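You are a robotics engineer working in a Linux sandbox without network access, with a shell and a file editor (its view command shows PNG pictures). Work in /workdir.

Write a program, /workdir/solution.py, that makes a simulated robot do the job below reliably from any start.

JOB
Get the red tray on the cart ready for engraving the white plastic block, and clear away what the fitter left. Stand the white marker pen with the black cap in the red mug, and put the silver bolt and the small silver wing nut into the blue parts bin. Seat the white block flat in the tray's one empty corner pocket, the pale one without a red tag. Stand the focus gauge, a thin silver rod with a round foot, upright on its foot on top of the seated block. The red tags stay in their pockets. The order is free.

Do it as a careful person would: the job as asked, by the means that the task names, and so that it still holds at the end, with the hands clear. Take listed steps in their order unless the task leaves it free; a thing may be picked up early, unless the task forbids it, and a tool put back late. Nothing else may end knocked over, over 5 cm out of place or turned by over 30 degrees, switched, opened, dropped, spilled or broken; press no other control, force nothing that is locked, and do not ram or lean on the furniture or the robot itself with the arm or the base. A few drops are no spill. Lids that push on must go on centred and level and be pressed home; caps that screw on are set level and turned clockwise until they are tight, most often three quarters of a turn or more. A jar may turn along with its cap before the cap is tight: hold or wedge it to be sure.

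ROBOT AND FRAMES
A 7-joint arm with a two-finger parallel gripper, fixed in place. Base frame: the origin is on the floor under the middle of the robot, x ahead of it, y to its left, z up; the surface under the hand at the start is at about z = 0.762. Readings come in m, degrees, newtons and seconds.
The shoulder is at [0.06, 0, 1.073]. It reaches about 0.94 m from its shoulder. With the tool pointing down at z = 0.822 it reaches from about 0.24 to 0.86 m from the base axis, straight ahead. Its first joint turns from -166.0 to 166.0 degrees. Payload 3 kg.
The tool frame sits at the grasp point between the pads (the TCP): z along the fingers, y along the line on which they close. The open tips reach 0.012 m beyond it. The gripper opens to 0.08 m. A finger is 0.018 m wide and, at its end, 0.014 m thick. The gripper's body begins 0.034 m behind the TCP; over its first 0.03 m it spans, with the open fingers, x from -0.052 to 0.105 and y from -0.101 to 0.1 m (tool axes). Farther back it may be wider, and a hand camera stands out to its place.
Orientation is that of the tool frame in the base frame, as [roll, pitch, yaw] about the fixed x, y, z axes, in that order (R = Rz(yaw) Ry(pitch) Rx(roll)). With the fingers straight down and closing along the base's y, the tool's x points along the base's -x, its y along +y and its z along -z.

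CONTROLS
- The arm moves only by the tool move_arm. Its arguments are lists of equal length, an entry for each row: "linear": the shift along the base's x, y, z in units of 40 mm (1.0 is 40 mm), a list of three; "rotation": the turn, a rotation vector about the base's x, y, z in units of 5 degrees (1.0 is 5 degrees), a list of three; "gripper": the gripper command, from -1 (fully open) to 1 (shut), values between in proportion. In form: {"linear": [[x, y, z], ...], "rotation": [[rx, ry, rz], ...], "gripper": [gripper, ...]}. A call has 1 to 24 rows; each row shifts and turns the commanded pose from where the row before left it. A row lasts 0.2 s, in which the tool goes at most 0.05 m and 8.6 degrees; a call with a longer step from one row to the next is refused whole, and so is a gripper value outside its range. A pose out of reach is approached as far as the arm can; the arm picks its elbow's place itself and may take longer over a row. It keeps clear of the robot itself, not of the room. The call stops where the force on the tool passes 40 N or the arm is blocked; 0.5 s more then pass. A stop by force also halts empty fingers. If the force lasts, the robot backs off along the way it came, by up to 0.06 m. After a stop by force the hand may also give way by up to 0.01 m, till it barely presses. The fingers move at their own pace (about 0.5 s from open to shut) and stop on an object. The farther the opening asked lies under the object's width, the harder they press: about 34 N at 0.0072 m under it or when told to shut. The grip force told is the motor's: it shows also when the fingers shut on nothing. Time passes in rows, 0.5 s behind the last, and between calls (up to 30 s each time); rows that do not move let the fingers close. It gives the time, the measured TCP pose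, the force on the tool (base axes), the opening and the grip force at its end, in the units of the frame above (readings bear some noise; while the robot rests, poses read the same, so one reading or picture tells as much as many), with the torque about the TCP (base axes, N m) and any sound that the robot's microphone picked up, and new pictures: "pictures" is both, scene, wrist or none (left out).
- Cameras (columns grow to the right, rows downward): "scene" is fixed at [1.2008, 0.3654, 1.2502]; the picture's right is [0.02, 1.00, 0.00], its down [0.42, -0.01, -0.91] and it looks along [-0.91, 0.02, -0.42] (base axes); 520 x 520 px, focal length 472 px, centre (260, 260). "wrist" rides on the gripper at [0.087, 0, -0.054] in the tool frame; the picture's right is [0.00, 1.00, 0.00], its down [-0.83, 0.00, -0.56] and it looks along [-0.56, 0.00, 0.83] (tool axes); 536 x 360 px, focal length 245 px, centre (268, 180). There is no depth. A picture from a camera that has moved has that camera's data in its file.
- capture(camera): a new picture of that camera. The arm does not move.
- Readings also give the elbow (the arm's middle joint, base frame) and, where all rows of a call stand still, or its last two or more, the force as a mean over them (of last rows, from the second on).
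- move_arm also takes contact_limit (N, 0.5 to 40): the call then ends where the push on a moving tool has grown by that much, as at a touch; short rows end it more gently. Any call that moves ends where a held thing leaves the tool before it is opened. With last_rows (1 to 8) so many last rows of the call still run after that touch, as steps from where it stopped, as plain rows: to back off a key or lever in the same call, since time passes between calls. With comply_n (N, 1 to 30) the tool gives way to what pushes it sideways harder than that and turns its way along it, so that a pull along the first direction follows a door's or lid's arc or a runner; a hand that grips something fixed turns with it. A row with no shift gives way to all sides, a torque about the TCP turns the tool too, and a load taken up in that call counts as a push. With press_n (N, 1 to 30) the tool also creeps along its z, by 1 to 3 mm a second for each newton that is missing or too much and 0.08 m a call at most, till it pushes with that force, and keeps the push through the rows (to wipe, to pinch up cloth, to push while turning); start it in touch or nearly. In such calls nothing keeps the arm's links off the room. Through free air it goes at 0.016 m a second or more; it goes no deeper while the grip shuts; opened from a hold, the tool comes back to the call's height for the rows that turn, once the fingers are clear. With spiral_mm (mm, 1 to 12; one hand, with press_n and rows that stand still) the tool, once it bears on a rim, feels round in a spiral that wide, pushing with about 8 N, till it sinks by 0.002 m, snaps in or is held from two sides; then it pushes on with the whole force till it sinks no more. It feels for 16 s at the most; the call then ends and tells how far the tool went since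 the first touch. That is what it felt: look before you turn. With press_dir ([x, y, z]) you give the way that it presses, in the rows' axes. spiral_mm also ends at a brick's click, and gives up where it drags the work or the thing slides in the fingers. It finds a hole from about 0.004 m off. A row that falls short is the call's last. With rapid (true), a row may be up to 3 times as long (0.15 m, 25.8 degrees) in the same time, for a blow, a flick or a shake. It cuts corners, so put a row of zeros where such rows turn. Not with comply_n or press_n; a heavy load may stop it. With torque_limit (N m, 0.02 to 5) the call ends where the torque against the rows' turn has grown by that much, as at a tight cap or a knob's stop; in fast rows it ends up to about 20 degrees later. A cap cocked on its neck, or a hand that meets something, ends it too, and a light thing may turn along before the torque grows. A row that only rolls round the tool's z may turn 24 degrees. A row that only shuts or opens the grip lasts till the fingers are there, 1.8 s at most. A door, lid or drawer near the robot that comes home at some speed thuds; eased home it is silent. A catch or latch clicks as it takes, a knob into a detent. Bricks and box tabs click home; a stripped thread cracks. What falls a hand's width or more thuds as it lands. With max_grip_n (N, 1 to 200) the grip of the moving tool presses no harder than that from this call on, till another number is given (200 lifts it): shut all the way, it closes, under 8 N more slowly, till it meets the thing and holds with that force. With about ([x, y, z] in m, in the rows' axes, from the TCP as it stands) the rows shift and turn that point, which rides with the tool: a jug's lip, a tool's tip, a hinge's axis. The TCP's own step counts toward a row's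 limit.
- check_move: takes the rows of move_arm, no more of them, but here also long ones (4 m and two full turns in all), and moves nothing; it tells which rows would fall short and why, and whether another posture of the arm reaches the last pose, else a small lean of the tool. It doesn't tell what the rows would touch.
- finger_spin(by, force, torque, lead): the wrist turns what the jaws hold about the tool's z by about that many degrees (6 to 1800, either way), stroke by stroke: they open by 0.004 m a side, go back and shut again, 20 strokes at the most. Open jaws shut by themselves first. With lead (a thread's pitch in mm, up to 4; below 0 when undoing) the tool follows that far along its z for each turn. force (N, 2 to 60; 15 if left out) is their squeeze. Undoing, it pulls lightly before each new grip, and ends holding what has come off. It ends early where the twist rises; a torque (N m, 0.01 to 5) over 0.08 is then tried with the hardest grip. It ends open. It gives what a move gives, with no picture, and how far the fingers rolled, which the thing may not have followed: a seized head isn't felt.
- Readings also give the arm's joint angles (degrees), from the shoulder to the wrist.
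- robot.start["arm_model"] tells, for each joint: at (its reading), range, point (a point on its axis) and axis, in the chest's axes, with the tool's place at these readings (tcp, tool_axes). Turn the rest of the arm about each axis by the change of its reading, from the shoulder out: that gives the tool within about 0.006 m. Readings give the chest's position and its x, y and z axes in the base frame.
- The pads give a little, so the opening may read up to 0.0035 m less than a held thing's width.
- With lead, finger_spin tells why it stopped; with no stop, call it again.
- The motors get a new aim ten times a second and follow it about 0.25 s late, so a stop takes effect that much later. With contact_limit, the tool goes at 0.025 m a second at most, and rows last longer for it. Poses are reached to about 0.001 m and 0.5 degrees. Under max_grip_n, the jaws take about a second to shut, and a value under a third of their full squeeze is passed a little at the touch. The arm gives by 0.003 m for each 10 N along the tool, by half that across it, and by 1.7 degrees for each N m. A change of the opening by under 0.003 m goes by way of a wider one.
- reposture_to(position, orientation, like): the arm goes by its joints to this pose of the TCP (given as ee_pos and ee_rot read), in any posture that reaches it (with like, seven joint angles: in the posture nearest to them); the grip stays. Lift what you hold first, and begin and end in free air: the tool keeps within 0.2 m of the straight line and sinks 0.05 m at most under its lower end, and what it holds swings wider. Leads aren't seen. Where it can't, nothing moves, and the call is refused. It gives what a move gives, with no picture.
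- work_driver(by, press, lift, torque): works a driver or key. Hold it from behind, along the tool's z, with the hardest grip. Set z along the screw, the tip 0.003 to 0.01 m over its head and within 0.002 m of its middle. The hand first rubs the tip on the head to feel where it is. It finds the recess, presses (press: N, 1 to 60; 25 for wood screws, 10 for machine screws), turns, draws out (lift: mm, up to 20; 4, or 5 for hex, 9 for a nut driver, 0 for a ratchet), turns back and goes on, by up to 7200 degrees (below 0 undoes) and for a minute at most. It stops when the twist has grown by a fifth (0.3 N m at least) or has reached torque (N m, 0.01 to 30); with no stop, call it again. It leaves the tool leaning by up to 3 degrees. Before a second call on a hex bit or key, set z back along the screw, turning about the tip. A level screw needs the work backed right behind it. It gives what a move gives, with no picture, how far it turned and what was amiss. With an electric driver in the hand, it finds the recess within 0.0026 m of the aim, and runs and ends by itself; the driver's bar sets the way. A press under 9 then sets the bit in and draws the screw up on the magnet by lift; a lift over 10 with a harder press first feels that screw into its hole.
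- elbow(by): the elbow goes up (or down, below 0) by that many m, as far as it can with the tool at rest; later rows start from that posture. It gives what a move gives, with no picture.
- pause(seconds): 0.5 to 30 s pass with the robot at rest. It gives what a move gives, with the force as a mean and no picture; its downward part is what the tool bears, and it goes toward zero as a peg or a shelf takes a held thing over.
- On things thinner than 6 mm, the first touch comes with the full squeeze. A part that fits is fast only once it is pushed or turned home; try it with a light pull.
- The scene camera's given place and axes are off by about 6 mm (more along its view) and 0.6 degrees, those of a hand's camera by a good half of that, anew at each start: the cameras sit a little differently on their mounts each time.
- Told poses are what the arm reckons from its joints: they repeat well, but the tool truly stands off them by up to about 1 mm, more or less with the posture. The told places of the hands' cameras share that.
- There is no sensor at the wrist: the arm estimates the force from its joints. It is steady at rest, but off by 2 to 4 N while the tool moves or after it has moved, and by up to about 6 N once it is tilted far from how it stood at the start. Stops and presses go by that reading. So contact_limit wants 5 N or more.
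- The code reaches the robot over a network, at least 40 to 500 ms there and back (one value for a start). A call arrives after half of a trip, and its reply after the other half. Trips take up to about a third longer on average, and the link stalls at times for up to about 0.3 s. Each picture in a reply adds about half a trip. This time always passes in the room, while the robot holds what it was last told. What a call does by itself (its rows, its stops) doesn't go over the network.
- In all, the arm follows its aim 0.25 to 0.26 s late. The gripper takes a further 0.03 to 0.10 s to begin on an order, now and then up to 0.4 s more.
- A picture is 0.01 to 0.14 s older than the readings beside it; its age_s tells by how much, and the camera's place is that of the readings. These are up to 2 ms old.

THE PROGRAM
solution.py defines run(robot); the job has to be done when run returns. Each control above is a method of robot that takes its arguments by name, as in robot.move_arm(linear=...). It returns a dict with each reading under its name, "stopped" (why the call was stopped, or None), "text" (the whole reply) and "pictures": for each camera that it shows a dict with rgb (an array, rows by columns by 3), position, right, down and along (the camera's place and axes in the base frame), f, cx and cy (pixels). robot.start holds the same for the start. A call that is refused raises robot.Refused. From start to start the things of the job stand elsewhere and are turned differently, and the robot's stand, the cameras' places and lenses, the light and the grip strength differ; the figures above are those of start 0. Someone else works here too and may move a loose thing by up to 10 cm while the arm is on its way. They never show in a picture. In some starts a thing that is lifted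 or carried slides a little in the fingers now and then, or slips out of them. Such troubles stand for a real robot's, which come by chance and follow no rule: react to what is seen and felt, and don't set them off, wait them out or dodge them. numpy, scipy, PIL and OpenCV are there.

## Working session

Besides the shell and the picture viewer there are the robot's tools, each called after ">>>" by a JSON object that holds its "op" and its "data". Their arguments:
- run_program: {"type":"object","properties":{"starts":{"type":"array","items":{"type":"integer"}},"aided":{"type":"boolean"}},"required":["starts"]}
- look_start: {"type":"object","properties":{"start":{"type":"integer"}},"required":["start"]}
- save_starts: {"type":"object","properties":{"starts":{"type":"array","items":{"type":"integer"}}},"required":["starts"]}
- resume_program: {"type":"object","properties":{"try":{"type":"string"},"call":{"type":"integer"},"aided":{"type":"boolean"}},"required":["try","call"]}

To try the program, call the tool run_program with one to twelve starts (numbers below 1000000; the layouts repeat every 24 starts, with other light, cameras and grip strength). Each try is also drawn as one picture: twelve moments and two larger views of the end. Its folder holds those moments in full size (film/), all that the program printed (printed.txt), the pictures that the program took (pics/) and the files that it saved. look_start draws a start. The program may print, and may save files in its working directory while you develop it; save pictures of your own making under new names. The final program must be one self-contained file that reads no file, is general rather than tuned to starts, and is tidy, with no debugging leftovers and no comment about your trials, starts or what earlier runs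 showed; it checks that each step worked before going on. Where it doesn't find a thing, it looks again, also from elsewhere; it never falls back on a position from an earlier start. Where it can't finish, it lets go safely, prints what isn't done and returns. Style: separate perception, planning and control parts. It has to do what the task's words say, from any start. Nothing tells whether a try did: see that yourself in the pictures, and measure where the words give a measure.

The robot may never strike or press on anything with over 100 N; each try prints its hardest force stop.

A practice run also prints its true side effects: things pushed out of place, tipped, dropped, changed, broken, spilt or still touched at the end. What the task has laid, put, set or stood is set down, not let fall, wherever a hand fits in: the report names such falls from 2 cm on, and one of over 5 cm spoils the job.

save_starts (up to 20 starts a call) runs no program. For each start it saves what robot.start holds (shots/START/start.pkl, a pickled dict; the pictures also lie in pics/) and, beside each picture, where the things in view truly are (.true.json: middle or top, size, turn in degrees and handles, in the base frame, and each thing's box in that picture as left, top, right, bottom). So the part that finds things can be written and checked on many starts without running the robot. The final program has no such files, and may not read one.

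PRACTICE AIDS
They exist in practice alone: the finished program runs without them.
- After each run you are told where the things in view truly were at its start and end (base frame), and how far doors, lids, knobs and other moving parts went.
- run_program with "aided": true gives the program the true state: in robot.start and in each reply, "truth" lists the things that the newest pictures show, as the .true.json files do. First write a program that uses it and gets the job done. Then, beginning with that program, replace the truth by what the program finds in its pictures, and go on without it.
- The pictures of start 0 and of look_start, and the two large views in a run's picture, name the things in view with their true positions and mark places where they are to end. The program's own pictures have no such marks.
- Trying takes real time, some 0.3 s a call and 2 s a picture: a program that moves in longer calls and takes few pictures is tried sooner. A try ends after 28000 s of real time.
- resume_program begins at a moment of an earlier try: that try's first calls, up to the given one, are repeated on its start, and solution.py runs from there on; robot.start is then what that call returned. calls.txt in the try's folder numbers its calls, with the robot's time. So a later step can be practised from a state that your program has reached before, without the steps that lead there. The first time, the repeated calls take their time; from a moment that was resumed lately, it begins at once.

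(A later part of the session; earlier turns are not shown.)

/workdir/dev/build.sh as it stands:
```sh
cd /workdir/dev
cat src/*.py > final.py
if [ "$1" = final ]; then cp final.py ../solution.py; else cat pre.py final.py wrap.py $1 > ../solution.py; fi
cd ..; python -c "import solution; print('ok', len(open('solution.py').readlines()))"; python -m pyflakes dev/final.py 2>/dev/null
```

```bash
cd /workdir/dev && cat src/1c_scene.py; cat pre.py wrap.py; cat hook_drop.py
```

```text
BODIES = {name: surface(SOLIDS[name], 0.007) for name in HOMES}
WALLS = dict(bin=surface(SOLIDS["bin"][:-1], 0.003), mug=surface(SOLIDS["mug"], 0.003))


class Scene:
    """What is known of the things on the cart, and what pictures say about them."""

    # The scores from which a sighting in close views is believed; the surest things come first.
    SURE = dict(tray=0.45, bin=0.30, mug=0.22, plate=0.28, block=0.56, pen=0.43, gauge=0.26, bolt=0.28, nut=0.26)

    def __init__(self):
        self.things = {}
        self.leads = {}
        self.corner = None

    def pose_of(self, name):
        if name not in self.things:
            raise Trouble(f"the {name} was not found")
        return self.things[name]

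    def body(self, name):
        """Points on the surface of a thing."""
        return self.pose_of(name).apply(BODIES[name])

    @property
    def pocket(self):
        return self.pose_of("tray") @ Pose((*self.corner, TRAY_SIZE[2] - POCKET_SIZE[2]))

    def note(self, name, pose):
        """Takes down where a thing is. What is at home in it has moved along with it."""
        for other in [other for other, home in HOMES.items() if home == name and self.is_home(other)]:
            self.things[other] = pose @ self.things[name].inverse() @ self.things[other]
        self.things[name] = pose

    def doubt(self, name):
        """Asks for a new look at a thing before the work goes on."""
        if name in self.things:
            self.leads[name] = [self.things[name].p]

    def over(self, name, size, points):
        """Which points lie over or under the outline of a box-like thing."""
        if name not in self.things:
            return np.zeros(points.shape[:-1], bool)
        thing = self.things[name]
        offsets = (points[..., :2] - thing.p[:2]) @ thing.R[:2, :2]
        return (abs(offsets) < np.divide(size[:2], 2)).all(-1)

    def floor(self, points, name, margin=0.0):
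        """The heights on which a thing would rest at these places, with tray and plate wider by a margin."""
        heights = np.full(len(points), CART_Z)
        if name in HOMES:
            for slab, size in (("tray", TRAY_SIZE), ("plate", PLATE_SIZE)):
                heights[self.over(slab, np.add(size, 2 * margin), points)] += size[2]
            heights[self.over("bin", BIN_SIZE, points)] += BIN_FLOOR
            if name == "block":
                heights[np.linalg.norm(points[:, :2] - self.pocket.p[:2], axis=1) < 0.004] = self.pocket.p[2]
            elif "block" in self.things:
                heights[self.over("block", BLOCK_SIZE, points)] = self.things["block"].p[2] + BLOCK_SIZE[2] / 2
        return heights

    def gaps(self, points, ignore=()):
        """How far each point is from the known things, up to 0.1."""
        gaps = np.full(len(points), 0.1)
        for name, thing in self.things.items():
            if name in SOLIDS and name not in ignore:
                near = np.linalg.norm(points - thing.p, axis=1) < SHAPES[name].size + 0.1
                if near.any():
                    local = thing.local(points[near])
                    gaps[near] = np.min([gaps[near]] + [solid.distance(local) for solid in SOLIDS[name]], 0)
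        return gaps

    def hidden(self, target, sights, name):
        """From 0 to 1, how much other things are in the way of looking at a point from these directions."""
        rays = target + sights[:, None] * np.arange(0.035, 0.25, 0.006)[:, None]
        return ramp(self.gaps(rays.reshape(-1, 3), (name,)).reshape(len(sights), -1).min(1), 0.025, 0.003)

    def shade(self, views, name):
        """Puts out of sight what the bin and the mug hide, for seeking a thing."""
        for view, tall in product(views, {"bin", "mug"} & self.things.keys() - {name}):
            view.shade(self.things[tall].apply(WALLS[tall]))

    def is_home(self, name, pose=None):
        """Whether a thing, at its known pose or at the given one, is where the job wants it."""
        pose, home = pose or self.things.get(name), self.things.get(HOMES[name])
        if pose is None or home is None:
            return False
        if name == "pen":
            return np.hypot(*(pose.p - home.p)[:2]) < MUG_BORE and abs(pose.R[2, 0]) > 0.75
        if name == "block":
            corners = self.pocket.local(pose.apply(rectangle(-BLOCK_SIZE[2] / 2 * Z, BLOCK_SIZE)))
            return (abs(corners) < (POCKET_SIZE[0] / 2 + 0.0005, POCKET_SIZE[1] / 2 + 0.0005, 0.002)).all()
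        if name == "gauge":
            return (self.is_home("block") and pose.R[2, 2] > 0.97
                    and self.over("block", np.subtract(BLOCK_SIZE, FOOT_RADIUS), pose.p))
        return self.over("bin", np.subtract(BIN_SIZE, 0.006), pose.p)

    def _taken(self, name, pose):
        """Whether something else is there: a known thing, or the stock of nuts in the bin's back half."""
        if name not in HOMES:
            return False
        if self.over("bin", BIN_SIZE, pose.p) and self.things["bin"].local(pose.p)[1] > 0.005:
            return True
        middle = pose.apply(SHAPES[name].edges[:, 0]).mean(0)
        return self.gaps(middle[None], (name, "bin"))[0] < 0.002

    def sightings(self, name, views, centre, radius, any_rest=False):
        """Where a thing may be near a centre, the likeliest first."""
        def floor(points):
            return self.floor(points, name)

        usual, *unusual = RESTS[name]
        self.shade(views, name)
        found = search(name, views, centre, radius, floor, usual)
        if any_rest:
            for rest in unusual:
                found += [Sighting(one.pose, 0.9 * one.match, one.share)
                          for one in search(name, views, centre, radius, floor, rest)]
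        mug = self.things.get("mug")
        if any_rest and name == "pen" and mug and np.hypot(*(mug.p - centre)[:2]) < radius:
            for rest in PEN_IN_MUG:
                found += search(name, views, mug.p, 0.02, lambda points: floor(points) + MUG_FLOOR, rest)
        return sorted((one for one in found if not self._taken(name, one.pose)), key=lambda one: -one.score)

    def belief(self, name, found):
        """1 or more for a sighting to be believed. It takes less where the thing is expected."""
        in_bin = HOMES.get(name) == "bin" and self.is_home(name) and self.is_home(name, found.pose)
        expected = name in self.things and self.things[name].distance(found.pose) < (0.07 if in_bin else 0.04)
        return found.score / self.SURE[name] / (0.65 if expected else 1)

    def settled(self, name, views, found):
        """The sightings, and better ones where a thing is propped up on an edge or on another thing."""
        for one in found[:3]:
            pose = refine(SHAPES[name], views, one.pose, Pose(one.pose.p), PROPPED, WIDE_SPANS)
            propped = sighting(name, views, pose)
            found = found + [Sighting(propped.pose, 0.85 * propped.match, propped.share)]
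        return found

    def best_sighting(self, name, views, centre, radius):
        """The sighting in close views that is most to be believed, if there is any."""
        found = self.sightings(name, views, centre, radius, any_rest=True)
        if name in HOMES:
            found = self.settled(name, views, found)
        return max(found, key=lambda one: self.belief(name, one), default=None)

    def note_tray(self, views, tray):
        """Fixes the tray's pose and its empty corner pocket. Gives the camera's true seat on its mount."""
        def paleness(corner):
            points = tray.apply(np.vstack([rectangle((*corner, 0.004), np.multiply(POCKET_SIZE, scale))
                                           for scale in (0.3, 0.6)]))
            pale = [0.0]
            for view in views:
                at, in_sight = view.locate(view.pose.local(points))
                pale.extend(view.colours[..., PALE].take(at[in_sight]) / 255)
            return np.mean(pale)

        corner = None
        for _ in range(2):
            mount, tray = calibrate(views, tray, corner)
            for view in views:
                view.pose = view.told @ mount
            corner = max(product(*np.outer(CORNER_POCKET, (1, -1))), key=paleness)
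        if paleness(corner) < 0.6:
            raise Trouble("the tray shows no empty corner pocket")
        self.things["tray"], self.corner = tray, corner
        return mount

    def seems_moved(self, name, view):
        """Whether a picture speaks against the known pose of a thing."""
        pose = self.things[name]
        here = sighting(name, [view], refine(SHAPES[name], [view], pose, Pose(pose.p), SLIDING))
        sight = unit(view.pose.p - pose.p)
        if here.share < 0.25 or self.hidden(pose.p, sight[None], name)[0] > 0.5:
            return False
        tolerance = max(0.004, 0.02 * view.pose.distance(pose))
        return here.match < min(here.share, 0.6) * self.SURE[name] or here.pose.distance(pose) > tolerance
import os as _os
_os.environ['OMP_NUM_THREADS']=_os.environ['OPENBLAS_NUM_THREADS']='1'
import cv2 as _cv; _cv.setNumThreads(1)


# ---- dev logging ----
import pickle as _pk, time as _t
_N={'marker pen':'pen','red mug':'mug','bolt':'bolt','parts bin':'bin','wing nut':'nut','white plastic block':'block','focus gauge':'gauge','red tray corner pocket':'pocket'}
_MID=dict(bin=(0,0,.0625),mug=(.0195,0,.0485),block=(0,0,0),gauge=(0,0,.036),pen=(0,0,0),bolt=(0,0,.0015),nut=(0,0,.0095))
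_L=dict(pics=[],events=[]); _T={}; _H=set()
_P=lambda p:(p.p.copy(),p.R.copy())
def _err(n,pose):
    if n not in _T: return '?'
    return f"{np.linalg.norm(pose.apply(_MID[n])-_T[n]['centre'])*1000:.0f}"
def _ev(kind,scene,**k): _L['events'].append(dict(kind=kind,things={n:_P(p) for n,p in scene.things.items()},corner=scene.corner,truth=dict(_T),**k))
def _picture(s,camera):
    s._read(s.robot.pause(seconds=0.5)); r=s.robot.capture(camera=camera)
    new={_N[x['name']]:x for x in r.get('truth',[]) if x['name'] in _N}
    for n,x in new.items():
        if n in _T and n not in _H and n!='pocket':
            d=np.linalg.norm(np.subtract(x['centre'],_T[n]['centre']))
            if d>.004: print(f'!!MOVED {n} {d*1000:.0f}mm!!',end='')
    _T.update(new)
    return r['pictures'][camera]
Arm.picture=_picture
_view=Scout.view
def _v(s,picture,load=None):
    v=_view(s,picture,load); v.idx=len(_L['pics'])
    _L['pics'].append(dict(picture=picture,tool=_P(s.arm.pose),opening=s.arm.opening,load=load and (load.name,_P(load.in_tool),load.width))); _L['mount']=_P(s.mount)
    return v
Scout.view=_v
_bs=Scene.best_sighting
def _b(s,name,views,centre,radius):
    f=_bs(s,name,views,centre,radius)
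    _ev('inspect',s,name=name,idx=[v.idx for v in views],centre=centre,result=f and (_P(f.pose),f.score))
    if _L.get('quiet') and name not in HOMES or _L.get('quiet') and name in('gauge','pen','block') and name not in Job.STEPS and f and f.score>s.SURE[name]: return f
    print(f"<{name} {f.score:.2f} e{_err(name,f.pose)}"+(f" t{np.degrees(np.arccos(np.clip(f.pose.R[2,2],-1,1))):.0f}" if f.pose.R[2,2]<.995 else '')+'>' if f else f'<{name} none>',end='')
    return f
Scene.best_sighting=_b
_sm=Scene.seems_moved
def _s(s,name,view):
    m=_sm(s,name,view); _ev('confirm',s,name=name,idx=[view.idx],result=m)
    if m: print(f'[doubt {name} e{_err(name,s.things[name])}]',end='')
    return m
Scene.seems_moved=_s
_fh=find_in_hand
def find_in_hand(name,view,tool,in_tool):
    r=_fh(name,view,tool,in_tool); _L['events'].append(dict(kind='hand',name=name,idx=[view.idx],prior=_P(in_tool),result=_P(r),truth=dict(_T)))
    print(f'(hand {name} d{r.distance(in_tool)*1000:.1f} a{r.angle(in_tool):.1f} e{_err(name,tool@in_tool)}>{_err(name,tool@r)})',end='')
    return r
_nt=Scene.note_tray
def _n(s,views,tray):
    m=_nt(s,views,tray); _ev('tray',s,name='tray',idx=[v.idx for v in views])
    if 'pocket' in _T: print('pocket',((s.pocket.p-_T['pocket']['top'])*1000).round(1),end=' ')
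    return m
Scene.note_tray=_n
_pick=Handler.pick
_G=[0]
def _p(s,g):
    _G[0]=g.load.name
    print(f"\nPICK {g.load.name} w{g.load.width*1000:.0f} o{g.opening*1000:.0f} c{g.cost:.1f} p{np.degrees(np.arcsin(g.tool.R[2,0])):.0f}",end=' '); return _pick(s,g)
Handler.pick=_p
_mr=Handler.make_room
def _m(s,n):
    print(f'\nROOM {n}',end=' '); r=_mr(s,n); print(r,end=' '); return r
Handler.make_room=_m
_fo=Arm.follow
def _f(s,path,step=Arm.FAST,feel=None):
    a=s.pose; r=_fo(s,path,step,feel)
    if feel and (r and not s.load or feel>Arm.TOUCH): print(f'(feel {feel} {r} went {a.distance(s.pose)*1000:.0f} left {path[-1].distance(s.pose)*1000:.0f})',end='')
    return r
Arm.follow=_f
_so=Arm.set_opening
def _o(s,o):
    if o==0: _H.add(_G[0])
    _so(s,o)
    if o==0: print(f'g{s.opening*1000:.1f} ',end='')
Arm.set_opening=_o
_rd=Arm._read
def _rr(s,reply):
    if s.load and reply['opening']<s.load.width-.002: print(f"(open {s.load.width*1000:.1f}>{reply['opening']*1000:.1f} {(reply.get('stopped') or '')[8:17]})",end='')
    return _rd(s,reply)
Arm._read=_rr
_rp=Arm.reposture
def _r(s,*a): print('REPOSTURE',end=' '); return _rp(s,*a)
Arm.reposture=_r
_run=run
def run(robot):
    robot.start.setdefault('arm_model',{'at': [37.98, -11.89, 0.9, 125.32, 0.22, 66.44, 38.77], 'range': [[-164.0, 164.0], [-99.0, 99.0], [-164.0, 164.0], [6.0, 174.0], [-164.0, 164.0], [-33.0, 179.0], [-209.0, 119.0]], 'point': [[0.06, 0.0, 0.0], [0.06, 0.0, 0.0], [0.0087, -0.0401, 0.3092], [0.0715, 0.0106, 0.3262], [0.3716, 0.2521, 0.2492], [0.3716, 0.2521, 0.2492], [0.4404, 0.3074, 0.1424]], 'axis': [[0.0, 0.0, 1.0], [-0.6154, 0.7882, 0.0], [-0.1624, -0.1268, 0.9786], [-0.6274, 0.7787, -0.0032], [0.7153, 0.5746, -0.3977], [-0.6262, 0.7797, 0.0003], [0.0016, 0.0017, -1.0]], 'tcp': [0.4405, 0.3075, 0.0424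], 'tool_axes': [[-1.0, 0.0, -0.0016], [0.0, 1.0, 0.0017], [0.0016, 0.0017, -1.0]]})
    try: _run(robot)
    finally: _pk.dump(_L,open('log.pkl','wb')); print('pics',len(_L['pics']),'cpu',round(_t.process_time()),'MB',__import__('resource').getrusage(0).ru_maxrss//1024)
_left=dict(bolt=3,nut=3); _PL=.75; _FORCE=.3
Job.STEPS={n:n for n in _left}; Job.ATTEMPTS=14; Job.ROUNDS=1
_put=Handler.put; _rng=[]
def _p2(s,errand):
    n=errand.name; arm=s.arm; sc=s.scene; kin=s.planner.kinematics
    if _left.get(n,0)<=0 or errand.spot: return _put(s,errand)
    if not _rng: _rng.append(np.random.default_rng(int(abs(sc.things['bin'].p[0])*1e7)))
    rng=_rng[0]; _left[n]-=1
    for _ in range(200):
        if rng.random()<_PL:
            e=sc.things['plate']@Pose(NONE,turn(Z,90*rng.integers(4))); p=e.apply((.115+rng.uniform(.0,.025),rng.uniform(-.11,.11),0)); hh=rng.uniform(.06,.1)
        else: p=kin.point_at(kin.azimuth(sc.things['tray'].p)+rng.uniform(-50,30),rng.uniform(.4,.72),CART_Z); hh=rng.uniform(.08,.2)
        goal=Pose(p+hh*Z,hand_turn(kin.azimuth(p)+rng.choice((0,0,60,-60,90,-90)),rng.choice((0,20))))
        if kin.radius(p)<.8 and not sc.over('bin',np.add(BIN_SIZE,.02),p) and np.hypot(*(p-sc.things['mug'].p)[:2])>.1 and next(s.planner.ranked([Option(goal,.07,0,arm.load,.03)],arm.pose),None) and s.pilot.reaches(goal): break
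    s.pilot.travel(goal); arm.set_opening(min(arm.opening+.02,.08)); print(f'\nDROP {n} h{hh*100:.0f} t{arm.robot.pause(seconds=.5)["clock"]:.0f}',end=' ')
    if rng.random()<_FORCE and hh<.1: s.misses[n]=9
    raise Slipped('')
Handler.put=_p2
_cg=Handler.choose_grasp
def _c(s,n):
    if 'plate' in s.scene.things:
        d=(abs(s.scene.things['plate'].local(s.scene.body(n))[:,:2]).max(1)-.115).min()
        if d<.05: print(f'[gap {d*1000:.0f}]',end='')
    return _cg(s,n)
Handler.choose_grasp=_c
_L['quiet']=1
```

```bash
cd /workdir/dev && export OMP_NUM_THREADS=1 OPENBLAS_NUM_THREADS=1 && sh build.sh && (timeout 500 python drop_test.py "[('nut',1),('nut',2)]"); grep -n -i "opening\|slip" ../runs/028_start155/calls.txt | head -3; head -5 ../runs/028_start155/calls.txt; cat ../runs/028_start155/printed.txt; wc -l ../runs/028_start155/calls.txt; sed -n 225,262p ../runs/028_start155/calls.txt | cut -c1-160
```

```text
ok 1912
1 1.2 s pause
2 1.4 s capture
3 2.8 s check_move
4 4.6 s move_arm
5 5.8 s pause
the nut slipped out of the fingers
the nut was not found
the block slipped out of the fingers
the gauge slipped out of the fingers
the nut was not found
the nut was not found
Not done: the wing nut in the bin
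1610 ../runs/028_start155/calls.txt
225 332.7 s check_move
226 336.1 s move_arm
227 337.2 s elbow
228 338.5 s pause
229 338.8 s capture
230 339.3 s check_move
231 339.6 s check_move
232 343.2 s move_arm
233 344.5 s elbow
234 345.8 s pause
235 346.0 s capture
236 351.7 s check_move
237 352.0 s check_move
238 353.1 s move_arm
239 353.4 s check_move
240 358.2 s move_arm
241 359.5 s elbow
242 360.8 s pause
243 361.0 s capture
244 363.6 s move_arm
245 364.9 s pause
246 365.2 s capture
247 366.6 s move_arm
248 368.5 s move_arm
249 370.1 s move_arm
250 371.7 s move_arm
251 372.4 s check_move
252 372.7 s check_move
253 378.3 s move_arm
254 380.7 s move_arm
255 381.8 s move_arm
256 382.2 s check_move
257 382.6 s check_move
258 384.7 s move_arm
259 386.1 s elbow
260 387.4 s pause
261 387.7 s capture
262 388.2 s check_move
```

>>> {"op": "resume_program", "data": {"try": "028_start155", "call": 255, "aided": true}}

```text
start 155: the program ran to its end; ended at 1415 s after 768 calls; force stops 0; side effects: none; picture: runs/029_start155/film.png
truly, at the start (base frame, m): marker pen middle [0.332, 0.597, 0.778], turned -45.0 degrees; red mug middle [0.175, 0.317, 0.811], turned 146.0 degrees; bolt middle [0.586, 0.601, 0.778], turned -45.0 degrees; parts bin middle [0.487, 0.159, 0.824], turned -57.0 degrees; wing nut middle [0.451, 0.74, 0.779], turned -45.0 degrees; white plastic block middle [0.284, 0.39, 0.769], turned 172.0 degrees; red tray corner pocket top [0.504, 0.48, 0.766], turned -42.0 degrees; focus gauge middle [0.336, 0.199, 0.798], turned 91.0 degrees; nut middle [0.48, 0.21, 0.77], turned 81.0 degrees; nut middle [0.506, 0.224, 0.77], turned 63.0 degrees; nut middle [0.498, 0.184, 0.77], turned 47.0 degrees; nut middle [0.523, 0.2, 0.77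], turned 52.0 degrees; nut middle [0.532, 0.241, 0.77], turned 66.0 degrees; nut middle [0.551, 0.22, 0.77], turned 37.0 degrees; nut middle [0.541, 0.174, 0.77], turned 42.0 degrees; nut middle [0.569, 0.193, 0.77], turned 47.0 degrees
truly, at the end (base frame, m): marker pen middle [0.198, 0.305, 0.83], turned -12.0 degrees; red mug middle [0.175, 0.317, 0.811], turned 145.0 degrees; parts bin middle [0.509, 0.126, 0.824], turned -57.0 degrees; white plastic block middle [0.507, 0.477, 0.773], turned 139.0 degrees; red tray corner pocket top [0.506, 0.479, 0.766], turned -41.0 degrees; focus gauge middle [0.503, 0.478, 0.817], turned -16.0 degrees; red tag blank middle [0.444, 0.533, 0.768], turned -41.0 degrees; red tag blank middle [0.542, 0.52, 0.768], turned -41.0 degrees; red tag blank middle [0.48, 0.575, 0.768], turned -41.0 degrees; red tag blank middle [0.593, 0.578, 0.768], turned -41.0 degrees; red tag blank middle [0.382, 0.587, 0.768], turned -41.0 degrees; red tray middle [0.474, 0.631, 0.765], turned -41.0 degrees; red tag blank middle [0.531, 0.633, 0.768], turned -41.0 degrees; red tag blank middle [0.418, 0.629, 0.768], turned -41.0 degrees; red tag blank middle [0.629, 0.62, 0.768], turned -41.0 degrees; red tag blank middle [0.469, 0.687, 0.768], turned -41.0 degrees
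pocket [ 0.7 -0.7 -0. ] <bin 0.70 e1><mug 0.33 e1><plate 0.71 e?><block 0.77 e1><pen 0.64 e2><gauge 0.52 e0><bolt 0.18 e471><bolt 0.17 e368><bolt 0.17 e419><bolt 0.12 e419 t90><bolt 0.16 e95><bolt 0.18 e293><bolt 0.22 e478><bolt 0.21 e528><bolt 0.20 e286><bolt 0.21 e267><bolt 0.12 e533 t19><bolt none><bolt 0.38 e3><nut 0.20 e173 t69><nut 0.19 e197 t50><nut 0.19 e125 t111><nut 0.33 e3 t175><nut 0.34 e1 t180>
ROOM nut g3.0 (feel 15.0 False went 38 left 1)True !!MOVED bolt 39mm!!!!MOVED bin 40mm!!<bin 0.65 e3><nut 0.34 e1 t180>
PICK nut w13 o35 c3.7 p0 g11.7 <nut 0.31 e1 t90>
PICK pen w18 o40 c5.7 p-25 g19.2 (hand pen d9.0 a6.1 e2>8)<pen 0.57 e4 t90>
PICK block w44 o66 c4.4 p18 g43.2 (hand block d3.0 a0.0 e3>1)<block 0.76 e0>
PICK gauge w7 o34 c4.3 p18 g7.5 (open 7.5>0.0 )the gauge slipped out of the fingers
<gauge 0.37 e5 t98><gauge 0.36 e5 t95>
PICK gauge w11 o43 c6.3 p-25 g7.2 (hand gauge d2.4 a6.4 e6>4)<gauge 0.31 e3 t99>
PICK gauge w11 o33 c7.8 p40 g7.2 (hand gauge d0.0 a0.0 e3>3)<gauge 0.31 e1>All done.
pics 129 cpu 212 MB 351
```

```bash
cd /workdir/dev && export OMP_NUM_THREADS=1 OPENBLAS_NUM_THREADS=1 && pgrep -af python | head; sh build.sh final && rm -rf src_030 && cp -r src src_030 && cmp final.py ../solution.py && echo same && grep -n "truth\|pickle\|open(" ../solution.py | head
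```

```text
ok 1821
```

View /workdir/runs/029_start155/film.png

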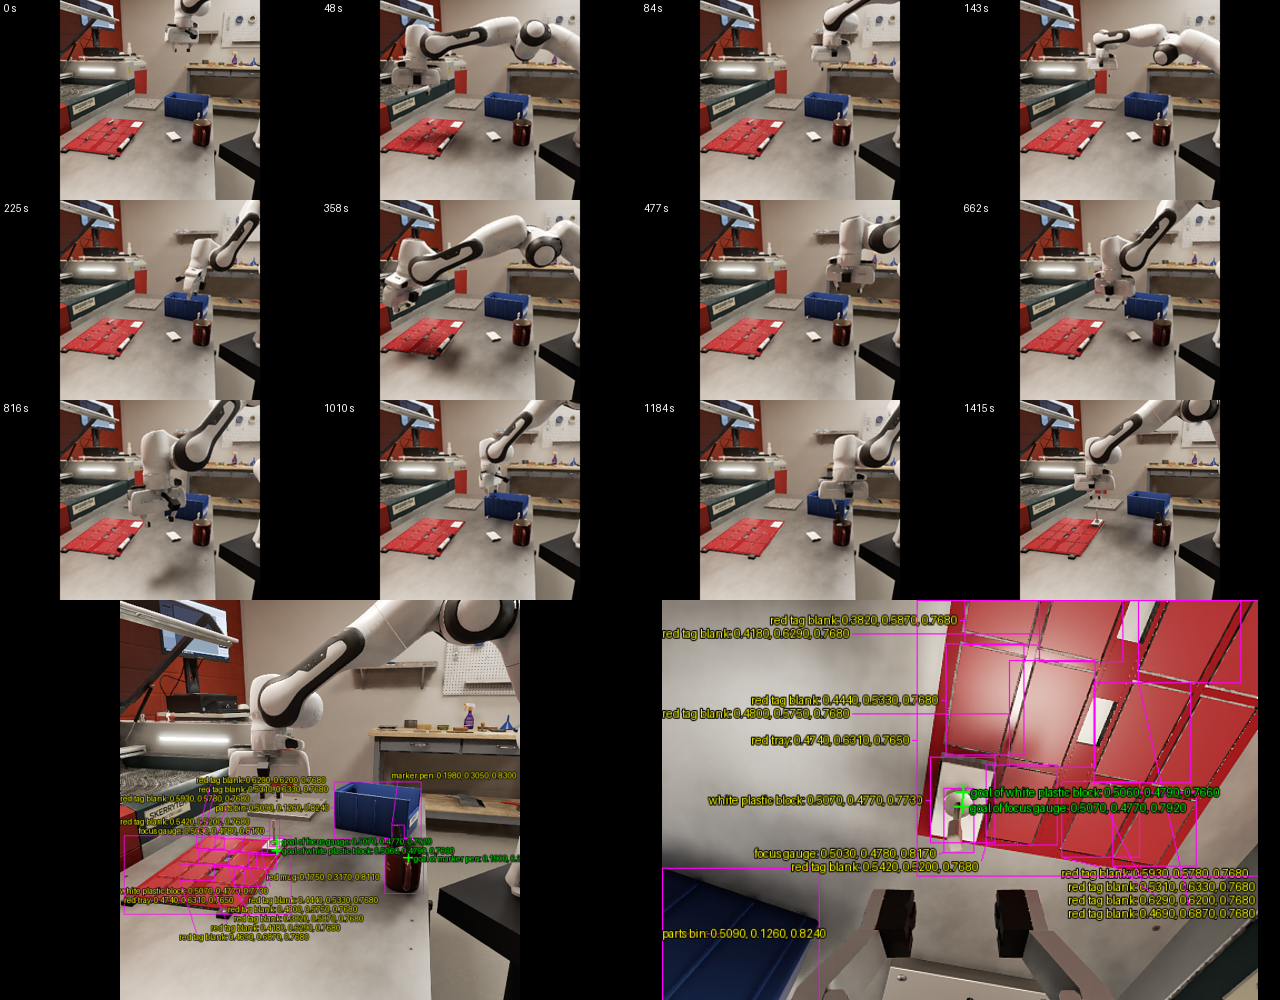

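```bash
cd /workdir/dev; rm -rf src_030; cp -r src src_030; cat src/*.py | cmp - ../solution.py && echo same; grep -n "truth\|pickle\|open(" ../solution.py | head; awk 'length>120' ../solution.py | wc -l; md5sum ../solution.py
```

```text
same
0
99bc123f7038f58dbe2fd2b29c32b229  ../solution.py
```

>>> {"op": "run_program", "data": {"starts": [156,157,158,159,160,161,162,163,164,165,166,167]}}

```text
start 156: the program ran to its end; ended at 660 s after 451 calls; force stops 0; side effects: none; picture: runs/030_start156/film.png
truly, at the start (base frame, m): marker pen middle [0.607, 0.088, 0.778], turned -90.0 degrees; red mug middle [0.312, 0.313, 0.811], turned 95.0 degrees; bolt middle [0.789, -0.089, 0.778], turned -90.0 degrees; parts bin middle [0.405, -0.325, 0.824], turned 16.0 degrees; wing nut middle [0.792, 0.105, 0.779], turned -90.0 degrees; white plastic block middle [0.623, -0.26, 0.769], turned 128.0 degrees; red tray corner pocket top [0.646, -0.117, 0.766], turned -87.0 degrees; focus gauge middle [0.41, 0.049, 0.798], turned -58.0 degrees; nut middle [0.384, -0.307, 0.77], turned 121.0 degrees; nut middle [0.376, -0.279, 0.77], turned 126.0 degrees; nut middle [0.365, -0.246, 0.77], turned 110.0 degrees; nut middle [0.406, -0.269, 0.77], turned 115.0 degrees; nut middle [0.396, -0.237, 0.77], turned 120.0 degrees; nut middle [0.434, -0.26, 0.77], turned 154.0 degrees; nut middle [0.426, -0.228, 0.77], turned 108.0 degrees
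truly, at the end (base frame, m): marker pen middle [0.303, 0.285, 0.832], turned -137.0 degrees; red mug middle [0.312, 0.313, 0.811], turned 95.0 degrees; parts bin middle [0.405, -0.325, 0.824], turned 16.0 degrees; white plastic block middle [0.646, -0.118, 0.773], turned 94.0 degrees; red tray corner pocket top [0.646, -0.117, 0.766], turned -86.0 degrees; focus gauge middle [0.646, -0.118, 0.817], turned -60.0 degrees; red tag blank middle [0.701, -0.114, 0.768], turned -86.0 degrees; red tag blank middle [0.641, -0.035, 0.768], turned -86.0 degrees; red tag blank middle [0.696, -0.032, 0.768], turned -86.0 degrees; red tag blank middle [0.778, -0.109, 0.768], turned -87.0 degrees; red tag blank middle [0.773, -0.027, 0.768], turned -86.0 degrees; red tray middle [0.732, 0.012, 0.765], turned -86.0 degrees; red tag blank middle [0.833, -0.106, 0.768], turned -86.0 degrees; red tag blank middle [0.636, 0.047, 0.768], turned -86.0 degrees; red tag blank middle [0.691, 0.051, 0.768], turned -86.0 degrees; red tag blank middle [0.828, -0.023, 0.768], turned -86.0 degrees
the pen slipped out of the fingers
All done.

start 157: the program ran to its end; ended at 634 s after 455 calls; force stops 0; side effects: none; picture: runs/030_start157/film.png
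truly, at the start (base frame, m): marker pen middle [0.562, -0.297, 0.778], turned -135.0 degrees; red mug middle [0.544, -0.032, 0.811], turned 113.0 degrees; bolt middle [0.566, -0.55, 0.778], turned -135.0 degrees; parts bin middle [0.04, -0.458, 0.824], turned 40.0 degrees; wing nut middle [0.705, -0.415, 0.779], turned -135.0 degrees; white plastic block middle [0.265, -0.422, 0.769], turned -160.0 degrees; red tray corner pocket top [0.445, -0.469, 0.766], turned -131.0 degrees; focus gauge middle [0.329, -0.371, 0.798], turned 8.0 degrees; red tag blank middle [0.5, -0.407, 0.768], turned -131.0 degrees; red tag blank middle [0.554, -0.345, 0.768], turned -131.0 degrees; red tag blank middle [0.609, -0.284, 0.768], turned -131.0 degrees; red tag blank middle [0.541, -0.444, 0.768], turned -131.0 degrees; red tag blank middle [0.595, -0.382, 0.768], turned -131.0 degrees; red tag blank middle [0.486, -0.505, 0.768], turned -131.0 degrees
truly, at the end (base frame, m): marker pen middle [0.543, -0.062, 0.834], turned -121.0 degrees; red mug middle [0.544, -0.032, 0.811], turned 113.0 degrees; parts bin middle [0.04, -0.458, 0.824], turned 40.0 degrees; white plastic block middle [0.445, -0.469, 0.773], turned -131.0 degrees; red tray corner pocket top [0.445, -0.469, 0.766], turned -131.0 degrees; focus gauge middle [0.444, -0.468, 0.817], turned 0.0 degrees; red tag blank middle [0.486, -0.505, 0.768], turned -131.0 degrees; red tag blank middle [0.5, -0.407, 0.768], turned -131.0 degrees; red tag blank middle [0.541, -0.444, 0.768], turned -131.0 degrees; red tag blank middle [0.544, -0.556, 0.768], turned -132.0 degrees; red tray middle [0.597, -0.438, 0.765], turned -131.0 degrees; red tag blank middle [0.598, -0.495, 0.768], turned -132.0 degrees; red tag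 blank middle [0.554, -0.345, 0.768], turned -131.0 degrees; red tag blank middle [0.595, -0.382, 0.768], turned -131.0 degrees; red tag blank middle [0.585, -0.593, 0.768], turned -131.0 degrees; red tag blank middle [0.653, -0.433, 0.768], turned -131.0 degrees
the block may have been moved
All done.

start 158: the program ran to its end; ended at 486 s after 412 calls; force stops 0; side effects: none; picture: runs/030_start158/film.png
truly, at the start (base frame, m): marker pen middle [0.607, 0.187, 0.778], turned -90.0 degrees; red mug middle [0.397, 0.324, 0.811], turned 93.0 degrees; bolt middle [0.789, 0.011, 0.778], turned -90.0 degrees; parts bin middle [0.378, -0.365, 0.824], turned 40.0 degrees; wing nut middle [0.792, 0.205, 0.779], turned -90.0 degrees; white plastic block middle [0.373, -0.007, 0.769], turned 6.0 degrees; red tray corner pocket top [0.646, -0.017, 0.766], turned -87.0 degrees; focus gauge middle [0.494, 0.024, 0.798], turned -46.0 degrees; red tag blank middle [0.641, 0.065, 0.768], turned -87.0 degrees; red tag blank middle [0.701, -0.014, 0.768], turned -87.0 degrees
truly, at the end (base frame, m): marker pen middle [0.383, 0.295, 0.835], turned -140.0 degrees; red mug middle [0.397, 0.324, 0.811], turned 93.0 degrees; parts bin middle [0.378, -0.365, 0.824], turned 40.0 degrees; white plastic block middle [0.647, -0.015, 0.773], turned 94.0 degrees; red tray corner pocket top [0.646, -0.017, 0.766], turned -87.0 degrees; focus gauge middle [0.646, -0.014, 0.817], turned -45.0 degrees; red tag blank middle [0.701, -0.014, 0.768], turned -87.0 degrees; red tag blank middle [0.641, 0.065, 0.768], turned -87.0 degrees; red tag blank middle [0.696, 0.068, 0.768], turned -87.0 degrees; red tag blank middle [0.778, -0.009, 0.768], turned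 -87.0 degrees; red tag blank middle [0.773, 0.073, 0.768], turned -87.0 degrees; red tray middle [0.732, 0.112, 0.765], turned -87.0 degrees; red tag blank middle [0.833, -0.006, 0.768], turned -87.0 degrees; red tag blank middle [0.636, 0.147, 0.768], turned -87.0 degrees; red tag blank middle [0.691, 0.151, 0.768], turned -87.0 degrees; red tag blank middle [0.828, 0.076, 0.768], turned -87.0 degrees
All done.

start 159: the program ran to its end; ended at 745 s after 451 calls; force stops 0; side effects: none; picture: runs/030_start159/film.png
truly, at the start (base frame, m): marker pen middle [0.367, 0.562, 0.778], turned -45.0 degrees; red mug middle [0.071, 0.666, 0.811], turned -125.0 degrees; bolt middle [0.621, 0.566, 0.778], turned -45.0 degrees; parts bin middle [0.679, -0.005, 0.824], turned -32.0 degrees; wing nut middle [0.486, 0.705, 0.779], turned -45.0 degrees; white plastic block middle [0.523, 0.292, 0.769], turned -14.0 degrees; red tray corner pocket top [0.54, 0.445, 0.766], turned -41.0 degrees; focus gauge middle [0.423, 0.159, 0.798], turned -170.0 degrees
truly, at the end (base frame, m): marker pen middle [0.091, 0.692, 0.833], turned 58.0 degrees; red mug middle [0.071, 0.666, 0.811], turned -125.0 degrees; bolt middle [0.632, -0.074, 0.775], turned 12.0 degrees; parts bin middle [0.679, -0.005, 0.824], turned -32.0 degrees; white plastic block middle [0.54, 0.446, 0.773], turned -41.0 degrees; red tray corner pocket top [0.54, 0.445, 0.766], turned -41.0 degrees; focus gauge middle [0.542, 0.445, 0.817], turned -165.0 degrees; red tag blank middle [0.576, 0.486, 0.768], turned -41.0 degrees; red tag blank middle [0.478, 0.5, 0.768], turned -41.0 degrees; red tag blank middle [0.514, 0.541, 0.768], turned -41.0 degrees; red tag blank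 middle [0.627, 0.544, 0.768], turned -41.0 degrees; red tag blank middle [0.416, 0.554, 0.768], turned -41.0 degrees; red tray middle [0.509, 0.597, 0.765], turned -41.0 degrees; red tag blank middle [0.565, 0.599, 0.768], turned -41.0 degrees; red tag blank middle [0.452, 0.595, 0.768], turned -41.0 degrees; red tag blank middle [0.664, 0.585, 0.768], turned -41.0 degrees
the block may have been moved
All done.

start 160: the program ran to its end; ended at 544 s after 442 calls; force stops 0; side effects: none; picture: runs/030_start160/film.png
truly, at the start (base frame, m): marker pen middle [0.657, 0.188, 0.778], turned -90.0 degrees; red mug middle [0.339, 0.263, 0.811], turned -117.0 degrees; bolt middle [0.839, 0.011, 0.778], turned -90.0 degrees; parts bin middle [0.531, -0.303, 0.824], turned -21.0 degrees; wing nut middle [0.842, 0.205, 0.779], turned -90.0 degrees; white plastic block middle [0.56, -0.125, 0.769], turned 4.0 degrees; red tray corner pocket top [0.696, -0.017, 0.766], turned -87.0 degrees; focus gauge middle [0.548, 0.096, 0.798], turned 167.0 degrees
truly, at the end (base frame, m): red mug middle [0.339, 0.263, 0.811], turned -117.0 degrees; parts bin middle [0.531, -0.303, 0.824], turned -21.0 degrees; white plastic block middle [0.698, -0.015, 0.773], turned 93.0 degrees; red tray corner pocket top [0.696, -0.017, 0.766], turned -86.0 degrees; focus gauge middle [0.699, -0.016, 0.817], turned 165.0 degrees; red tag blank middle [0.751, -0.014, 0.768], turned -86.0 degrees; red tag blank middle [0.746, 0.068, 0.768], turned -86.0 degrees; red tag blank middle [0.691, 0.065, 0.768], turned -86.0 degrees; red tag blank middle [0.828, -0.009, 0.768], turned -87.0 degrees; red tag blank middle [0.823, 0.073, 0.768], turned -86.0 degrees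; red tray middle [0.782, 0.112, 0.765], turned -86.0 degrees; red tag blank middle [0.883, -0.006, 0.768], turned -86.0 degrees; red tag blank middle [0.741, 0.151, 0.768], turned -86.0 degrees; red tag blank middle [0.686, 0.147, 0.768], turned -86.0 degrees; red tag blank middle [0.878, 0.077, 0.768], turned -86.0 degrees; red tag blank middle [0.818, 0.156, 0.768], turned -86.0 degrees
the block may have been moved
All done.

start 161: the program ran to its end; ended at 869 s after 795 calls; force stops 0; side effects: none; picture: runs/030_start161/film.png
truly, at the start (base frame, m): marker pen middle [0.332, 0.597, 0.778], turned -45.0 degrees; red mug middle [0.353, 0.442, 0.811], turned 95.0 degrees; bolt middle [0.586, 0.601, 0.778], turned -45.0 degrees; parts bin middle [0.617, 0.141, 0.824], turned 110.0 degrees; wing nut middle [0.451, 0.74, 0.779], turned -45.0 degrees; white plastic block middle [0.478, 0.339, 0.769], turned 73.0 degrees; red tray corner pocket top [0.504, 0.48, 0.766], turned -42.0 degrees; focus gauge middle [0.304, 0.255, 0.798], turned 7.0 degrees
truly, at the end (base frame, m): marker pen middle [0.346, 0.434, 0.833], turned -61.0 degrees; red mug middle [0.353, 0.442, 0.811], turned 95.0 degrees; parts bin middle [0.617, 0.142, 0.824], turned 110.0 degrees; white plastic block middle [0.504, 0.481, 0.773], turned 139.0 degrees; red tray corner pocket top [0.504, 0.48, 0.766], turned -41.0 degrees; focus gauge middle [0.503, 0.48, 0.817], turned 0.0 degrees; red tag blank middle [0.541, 0.521, 0.768], turned -41.0 degrees; red tag blank middle [0.443, 0.535, 0.768], turned -41.0 degrees; red tag blank middle [0.479, 0.576, 0.768], turned -41.0 degrees; red tag blank middle [0.592, 0.579, 0.768], turned -42.0 degrees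; red tag blank middle [0.53, 0.634, 0.768], turned -41.0 degrees; red tray middle [0.474, 0.632, 0.765], turned -41.0 degrees; red tag blank middle [0.628, 0.62, 0.768], turned -41.0 degrees; red tag blank middle [0.381, 0.589, 0.768], turned -41.0 degrees; red tag blank middle [0.417, 0.631, 0.768], turned -41.0 degrees; red tag blank middle [0.567, 0.675, 0.768], turned -41.0 degrees
the bolt slipped out of the fingers
the nut slipped out of the fingers
the fingers missed the nut
the block may have been moved
the block slipped out of the fingers
the block slipped out of the fingers
the block may have been moved
Not done: setting down the bolt, which fell into its place

start 162: the program ran to its end; ended at 484 s after 411 calls; force stops 0; side effects: none; picture: runs/030_start162/film.png
truly, at the start (base frame, m): marker pen middle [0.403, 0.527, 0.778], turned -45.0 degrees; red mug middle [0.249, 0.408, 0.811], turned -10.0 degrees; bolt middle [0.656, 0.531, 0.778], turned -45.0 degrees; parts bin middle [0.694, -0.068, 0.824], turned 36.0 degrees; wing nut middle [0.521, 0.67, 0.779], turned -45.0 degrees; white plastic block middle [0.303, 0.239, 0.769], turned 25.0 degrees; red tray corner pocket top [0.575, 0.41, 0.766], turned -41.0 degrees; focus gauge middle [0.445, 0.202, 0.798], turned 63.0 degrees; red tag blank middle [0.513, 0.464, 0.768], turned -41.0 degrees; red tag blank middle [0.451, 0.519, 0.768], turned -41.0 degrees
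truly, at the end (base frame, m): marker pen middle [0.227, 0.399, 0.833], turned -104.0 degrees; red mug middle [0.249, 0.408, 0.811], turned -10.0 degrees; bolt middle [0.697, -0.117, 0.774], turned 30.0 degrees; parts bin middle [0.694, -0.068, 0.824], turned 36.0 degrees; wing nut middle [0.68, -0.11, 0.777], turned -56.0 degrees; white plastic block middle [0.576, 0.409, 0.773], turned -41.0 degrees; red tray corner pocket top [0.575, 0.41, 0.766], turned -41.0 degrees; focus gauge middle [0.576, 0.407, 0.817], turned 75.0 degrees; red tag blank middle [0.611, 0.451, 0.768], turned -41.0 degrees; red tag blank middle [0.513, 0.464, 0.768], turned -41.0 degrees; red tag blank middle [0.55, 0.505, 0.768], turned -41.0 degrees; red tag blank middle [0.662, 0.508, 0.768], turned -41.0 degrees; red tag blank middle [0.601, 0.564, 0.768], turned -41.0 degrees; red tray middle [0.544, 0.562, 0.765], turned -41.0 degrees; red tag blank middle [0.699, 0.55, 0.768], turned -41.0 degrees; red tag blank middle [0.451, 0.519, 0.768], turned -41.0 degrees
All done.

start 163: the program ran to its end; ended at 485 s after 407 calls; force stops 0; side effects: wing nut was let fall 2 cm into its place; picture: runs/030_start163/film.png
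truly, at the start (base frame, m): marker pen middle [0.607, 0.138, 0.778], turned -90.0 degrees; red mug middle [0.36, 0.184, 0.811], turned -126.0 degrees; bolt middle [0.789, -0.039, 0.778], turned -90.0 degrees; parts bin middle [0.486, -0.285, 0.824], turned 77.0 degrees; wing nut middle [0.792, 0.155, 0.779], turned -90.0 degrees; white plastic block middle [0.377, -0.016, 0.769], turned 167.0 degrees; red tray corner pocket top [0.646, -0.067, 0.766], turned -87.0 degrees; focus gauge middle [0.446, -0.113, 0.798], turned 100.0 degrees
truly, at the end (base frame, m): marker pen middle [0.373, 0.186, 0.833], turned -75.0 degrees; red mug middle [0.36, 0.184, 0.811], turned -126.0 degrees; parts bin middle [0.486, -0.285, 0.824], turned 77.0 degrees; white plastic block middle [0.645, -0.067, 0.773], turned 94.0 degrees; red tray corner pocket top [0.646, -0.067, 0.766], turned -86.0 degrees; focus gauge middle [0.646, -0.068, 0.817], turned 105.0 degrees; red tag blank middle [0.701, -0.064, 0.768], turned -86.0 degrees; red tag blank middle [0.641, 0.015, 0.768], turned -86.0 degrees; red tag blank middle [0.696, 0.018, 0.768], turned -86.0 degrees; red tag blank middle [0.778, -0.059, 0.768], turned -87.0 degrees; red tag blank middle [0.773, 0.023, 0.768], turned -87.0 degrees; red tray middle [0.732, 0.062, 0.765], turned -86.0 degrees; red tag blank middle [0.636, 0.097, 0.768], turned -86.0 degrees; red tag blank middle [0.833, -0.056, 0.768], turned -86.0 degrees; red tag blank middle [0.691, 0.101, 0.768], turned -86.0 degrees; red tag blank middle [0.828, 0.027, 0.768], turned -86.0 degrees
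All done.

start 164: the program ran to its end; ended at 814 s after 541 calls; force stops 0; side effects: none; picture: runs/030_start164/film.png
truly, at the start (base frame, m): marker pen middle [0.607, 0.138, 0.778], turned -90.0 degrees; red mug middle [0.506, 0.329, 0.811], turned -108.0 degrees; bolt middle [0.789, -0.039, 0.778], turned -90.0 degrees; parts bin middle [0.423, -0.34, 0.824], turned 130.0 degrees; wing nut middle [0.792, 0.155, 0.779], turned -90.0 degrees; white plastic block middle [0.488, 0.023, 0.769], turned -60.0 degrees; red tray corner pocket top [0.646, -0.067, 0.766], turned -87.0 degrees; focus gauge middle [0.382, -0.122, 0.798], turned 155.0 degrees
truly, at the end (base frame, m): marker pen middle [0.502, 0.344, 0.832], turned -155.0 degrees; red mug middle [0.506, 0.329, 0.811], turned -108.0 degrees; bolt middle [0.483, -0.282, 0.775], turned -94.0 degrees; parts bin middle [0.423, -0.34, 0.824], turned 130.0 degrees; wing nut middle [0.472, -0.338, 0.772], turned 156.0 degrees; white plastic block middle [0.647, -0.067, 0.773], turned -86.0 degrees; red tray corner pocket top [0.646, -0.067, 0.766], turned -86.0 degrees; focus gauge middle [0.647, -0.069, 0.817], turned 150.0 degrees; red tag blank middle [0.641, 0.015, 0.768], turned -86.0 degrees; red tag blank middle [0.701, -0.064, 0.768], turned -86.0 degrees; red tag blank middle [0.696, 0.018, 0.768], turned -86.0 degrees; red tag blank middle [0.778, -0.059, 0.768], turned -87.0 degrees; red tag blank middle [0.636, 0.097, 0.768], turned -86.0 degrees; red tray middle [0.732, 0.062, 0.765], turned -86.0 degrees; red tag blank middle [0.773, 0.023, 0.768], turned -86.0 degrees; red tag blank middle [0.691, 0.101, 0.768], turned -86.0 degrees
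the nut slipped out of the fingers
the fingers missed the nut
the fingers missed the nut
All done.

start 165: the program ran to its end; ended at 1410 s after 1019 calls; force stops 0; side effects: part was dropped, not set down; picture: runs/030_start165/film.png
truly, at the start (base frame, m): marker pen middle [0.607, 0.187, 0.778], turned -90.0 degrees; red mug middle [0.367, 0.337, 0.811], turned -90.0 degrees; bolt middle [0.789, 0.011, 0.778], turned -90.0 degrees; parts bin middle [0.367, -0.214, 0.824], turned 112.0 degrees; wing nut middle [0.792, 0.205, 0.779], turned -90.0 degrees; white plastic block middle [0.438, 0.012, 0.769], turned -170.0 degrees; red tray corner pocket top [0.646, -0.017, 0.766], turned -87.0 degrees; focus gauge middle [0.446, 0.146, 0.798], turned 110.0 degrees
truly, at the end (base frame, m): marker pen middle [0.369, 0.371, 0.834], turned -103.0 degrees; red mug middle [0.367, 0.337, 0.811], turned -90.0 degrees; parts bin middle [0.367, -0.214, 0.824], turned 112.0 degrees; white plastic block middle [0.646, -0.017, 0.773], turned -86.0 degrees; red tray corner pocket top [0.646, -0.017, 0.766], turned -87.0 degrees; focus gauge middle [0.641, -0.015, 0.817], turned 136.0 degrees; red tag blank middle [0.701, -0.014, 0.768], turned -87.0 degrees; red tag blank middle [0.642, 0.066, 0.768], turned -87.0 degrees; red tag blank middle [0.696, 0.068, 0.768], turned -86.0 degrees; red tag blank middle [0.778, -0.009, 0.768], turned -86.0 degrees; red tray middle [0.732, 0.112, 0.765], turned -87.0 degrees; red tag blank middle [0.636, 0.147, 0.768], turned -86.0 degrees; red tag blank middle [0.773, 0.073, 0.768], turned -86.0 degrees; red tag blank middle [0.691, 0.151, 0.768], turned -86.0 degrees; red tag blank middle [0.833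, -0.006, 0.768], turned -86.0 degrees; red tag blank middle [0.768, 0.155, 0.768], turned -87.0 degrees
the arm did not get there (out of reach)
the bolt slipped out of the fingers
the bolt may have been moved
the bolt slipped out of the fingers
the nut slipped out of the fingers
the pen slipped out of the fingers
the block slipped out of the fingers
the block slipped out of the fingers
the gauge slipped out of the fingers
Not done: setting down the nut, which fell into its place

start 166: the program ran to its end; ended at 593 s after 436 calls; force stops 0; side effects: none; picture: runs/030_start166/film.png
truly, at the start (base frame, m): marker pen middle [0.657, 0.088, 0.778], turned -90.0 degrees; red mug middle [0.419, 0.365, 0.811], turned 92.0 degrees; bolt middle [0.839, -0.089, 0.778], turned -90.0 degrees; parts bin middle [0.488, -0.441, 0.824], turned -148.0 degrees; wing nut middle [0.842, 0.105, 0.779], turned -90.0 degrees; white plastic block middle [0.425, -0.063, 0.769], turned 155.0 degrees; red tray corner pocket top [0.696, -0.117, 0.766], turned -87.0 degrees; focus gauge middle [0.584, 0.006, 0.798], turned 112.0 degrees; nut middle [0.513, -0.453, 0.77], turned -44.0 degrees; nut middle [0.539, -0.435, 0.77], turned -10.0 degrees
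truly, at the end (base frame, m): marker pen middle [0.423, 0.359, 0.833], turned -105.0 degrees; red mug middle [0.419, 0.365, 0.811], turned 92.0 degrees; bolt middle [0.481, -0.372, 0.772], turned -129.0 degrees; parts bin middle [0.488, -0.441, 0.824], turned -148.0 degrees; wing nut middle [0.513, -0.397, 0.772], turned -32.0 degrees; white plastic block middle [0.697, -0.117, 0.773], turned 94.0 degrees; red tray corner pocket top [0.696, -0.117, 0.766], turned -86.0 degrees; focus gauge middle [0.698, -0.118, 0.817], turned 105.0 degrees; red tag blank middle [0.691, -0.035, 0.768], turned -86.0 degrees; red tag blank middle [0.751, -0.114, 0.768], turned -86.0 degrees; red tag blank middle [0.746, -0.032, 0.768], turned -86.0 degrees; red tag blank middle [0.686, 0.047, 0.768], turned -86.0 degrees; red tag blank middle [0.828, -0.109, 0.768], turned -87.0 degrees; red tray middle [0.782, 0.012, 0.765], turned -86.0 degrees; red tag blank middle [0.823, -0.027, 0.768], turned -86.0 degrees; red tag blank middle [0.741, 0.051, 0.768], turned -86.0 degrees
the gauge slipped out of the fingers
All done.

start 167: the program ran to its end; ended at 535 s after 405 calls; force stops 0; side effects: none; picture: runs/030_start167/film.png
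truly, at the start (base frame, m): marker pen middle [0.707, 0.187, 0.778], turned -90.0 degrees; red mug middle [0.453, 0.471, 0.811], turned -55.0 degrees; bolt middle [0.889, 0.011, 0.778], turned -90.0 degrees; parts bin middle [0.531, -0.344, 0.824], turned -40.0 degrees; wing nut middle [0.892, 0.205, 0.779], turned -90.0 degrees; white plastic block middle [0.454, 0.035, 0.769], turned -111.0 degrees; red tray corner pocket top [0.746, -0.017, 0.766], turned -87.0 degrees; focus gauge middle [0.522, -0.121, 0.798], turned 133.0 degrees
truly, at the end (base frame, m): marker pen middle [0.43, 0.482, 0.833], turned -161.0 degrees; red mug middle [0.453, 0.471, 0.811], turned -55.0 degrees; parts bin middle [0.531, -0.344, 0.824], turned -40.0 degrees; white plastic block middle [0.746, -0.017, 0.773], turned -87.0 degrees; red tray corner pocket top [0.746, -0.017, 0.766], turned -87.0 degrees; focus gauge middle [0.744, -0.017, 0.817], turned 135.0 degrees; red tag blank middle [0.801, -0.014, 0.768], turned -87.0 degrees; red tag blank middle [0.741, 0.065, 0.768], turned -87.0 degrees; red tag blank middle [0.796, 0.068, 0.768], turned -87.0 degrees; red tag blank middle [0.878, -0.009, 0.768], turned -87.0 degrees; red tag blank middle [0.873, 0.073, 0.768], turned -87.0 degrees; red tray middle [0.832, 0.112, 0.765], turned -87.0 degrees; red tag blank middle [0.933, -0.006, 0.768], turned -87.0 degrees; red tag blank middle [0.736, 0.147, 0.768], turned -87.0 degrees; red tag blank middle [0.791, 0.151, 0.768], turned -87.0 degrees; red tag blank middle [0.928, 0.076, 0.768], turned -87.0 degrees
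All done.
```

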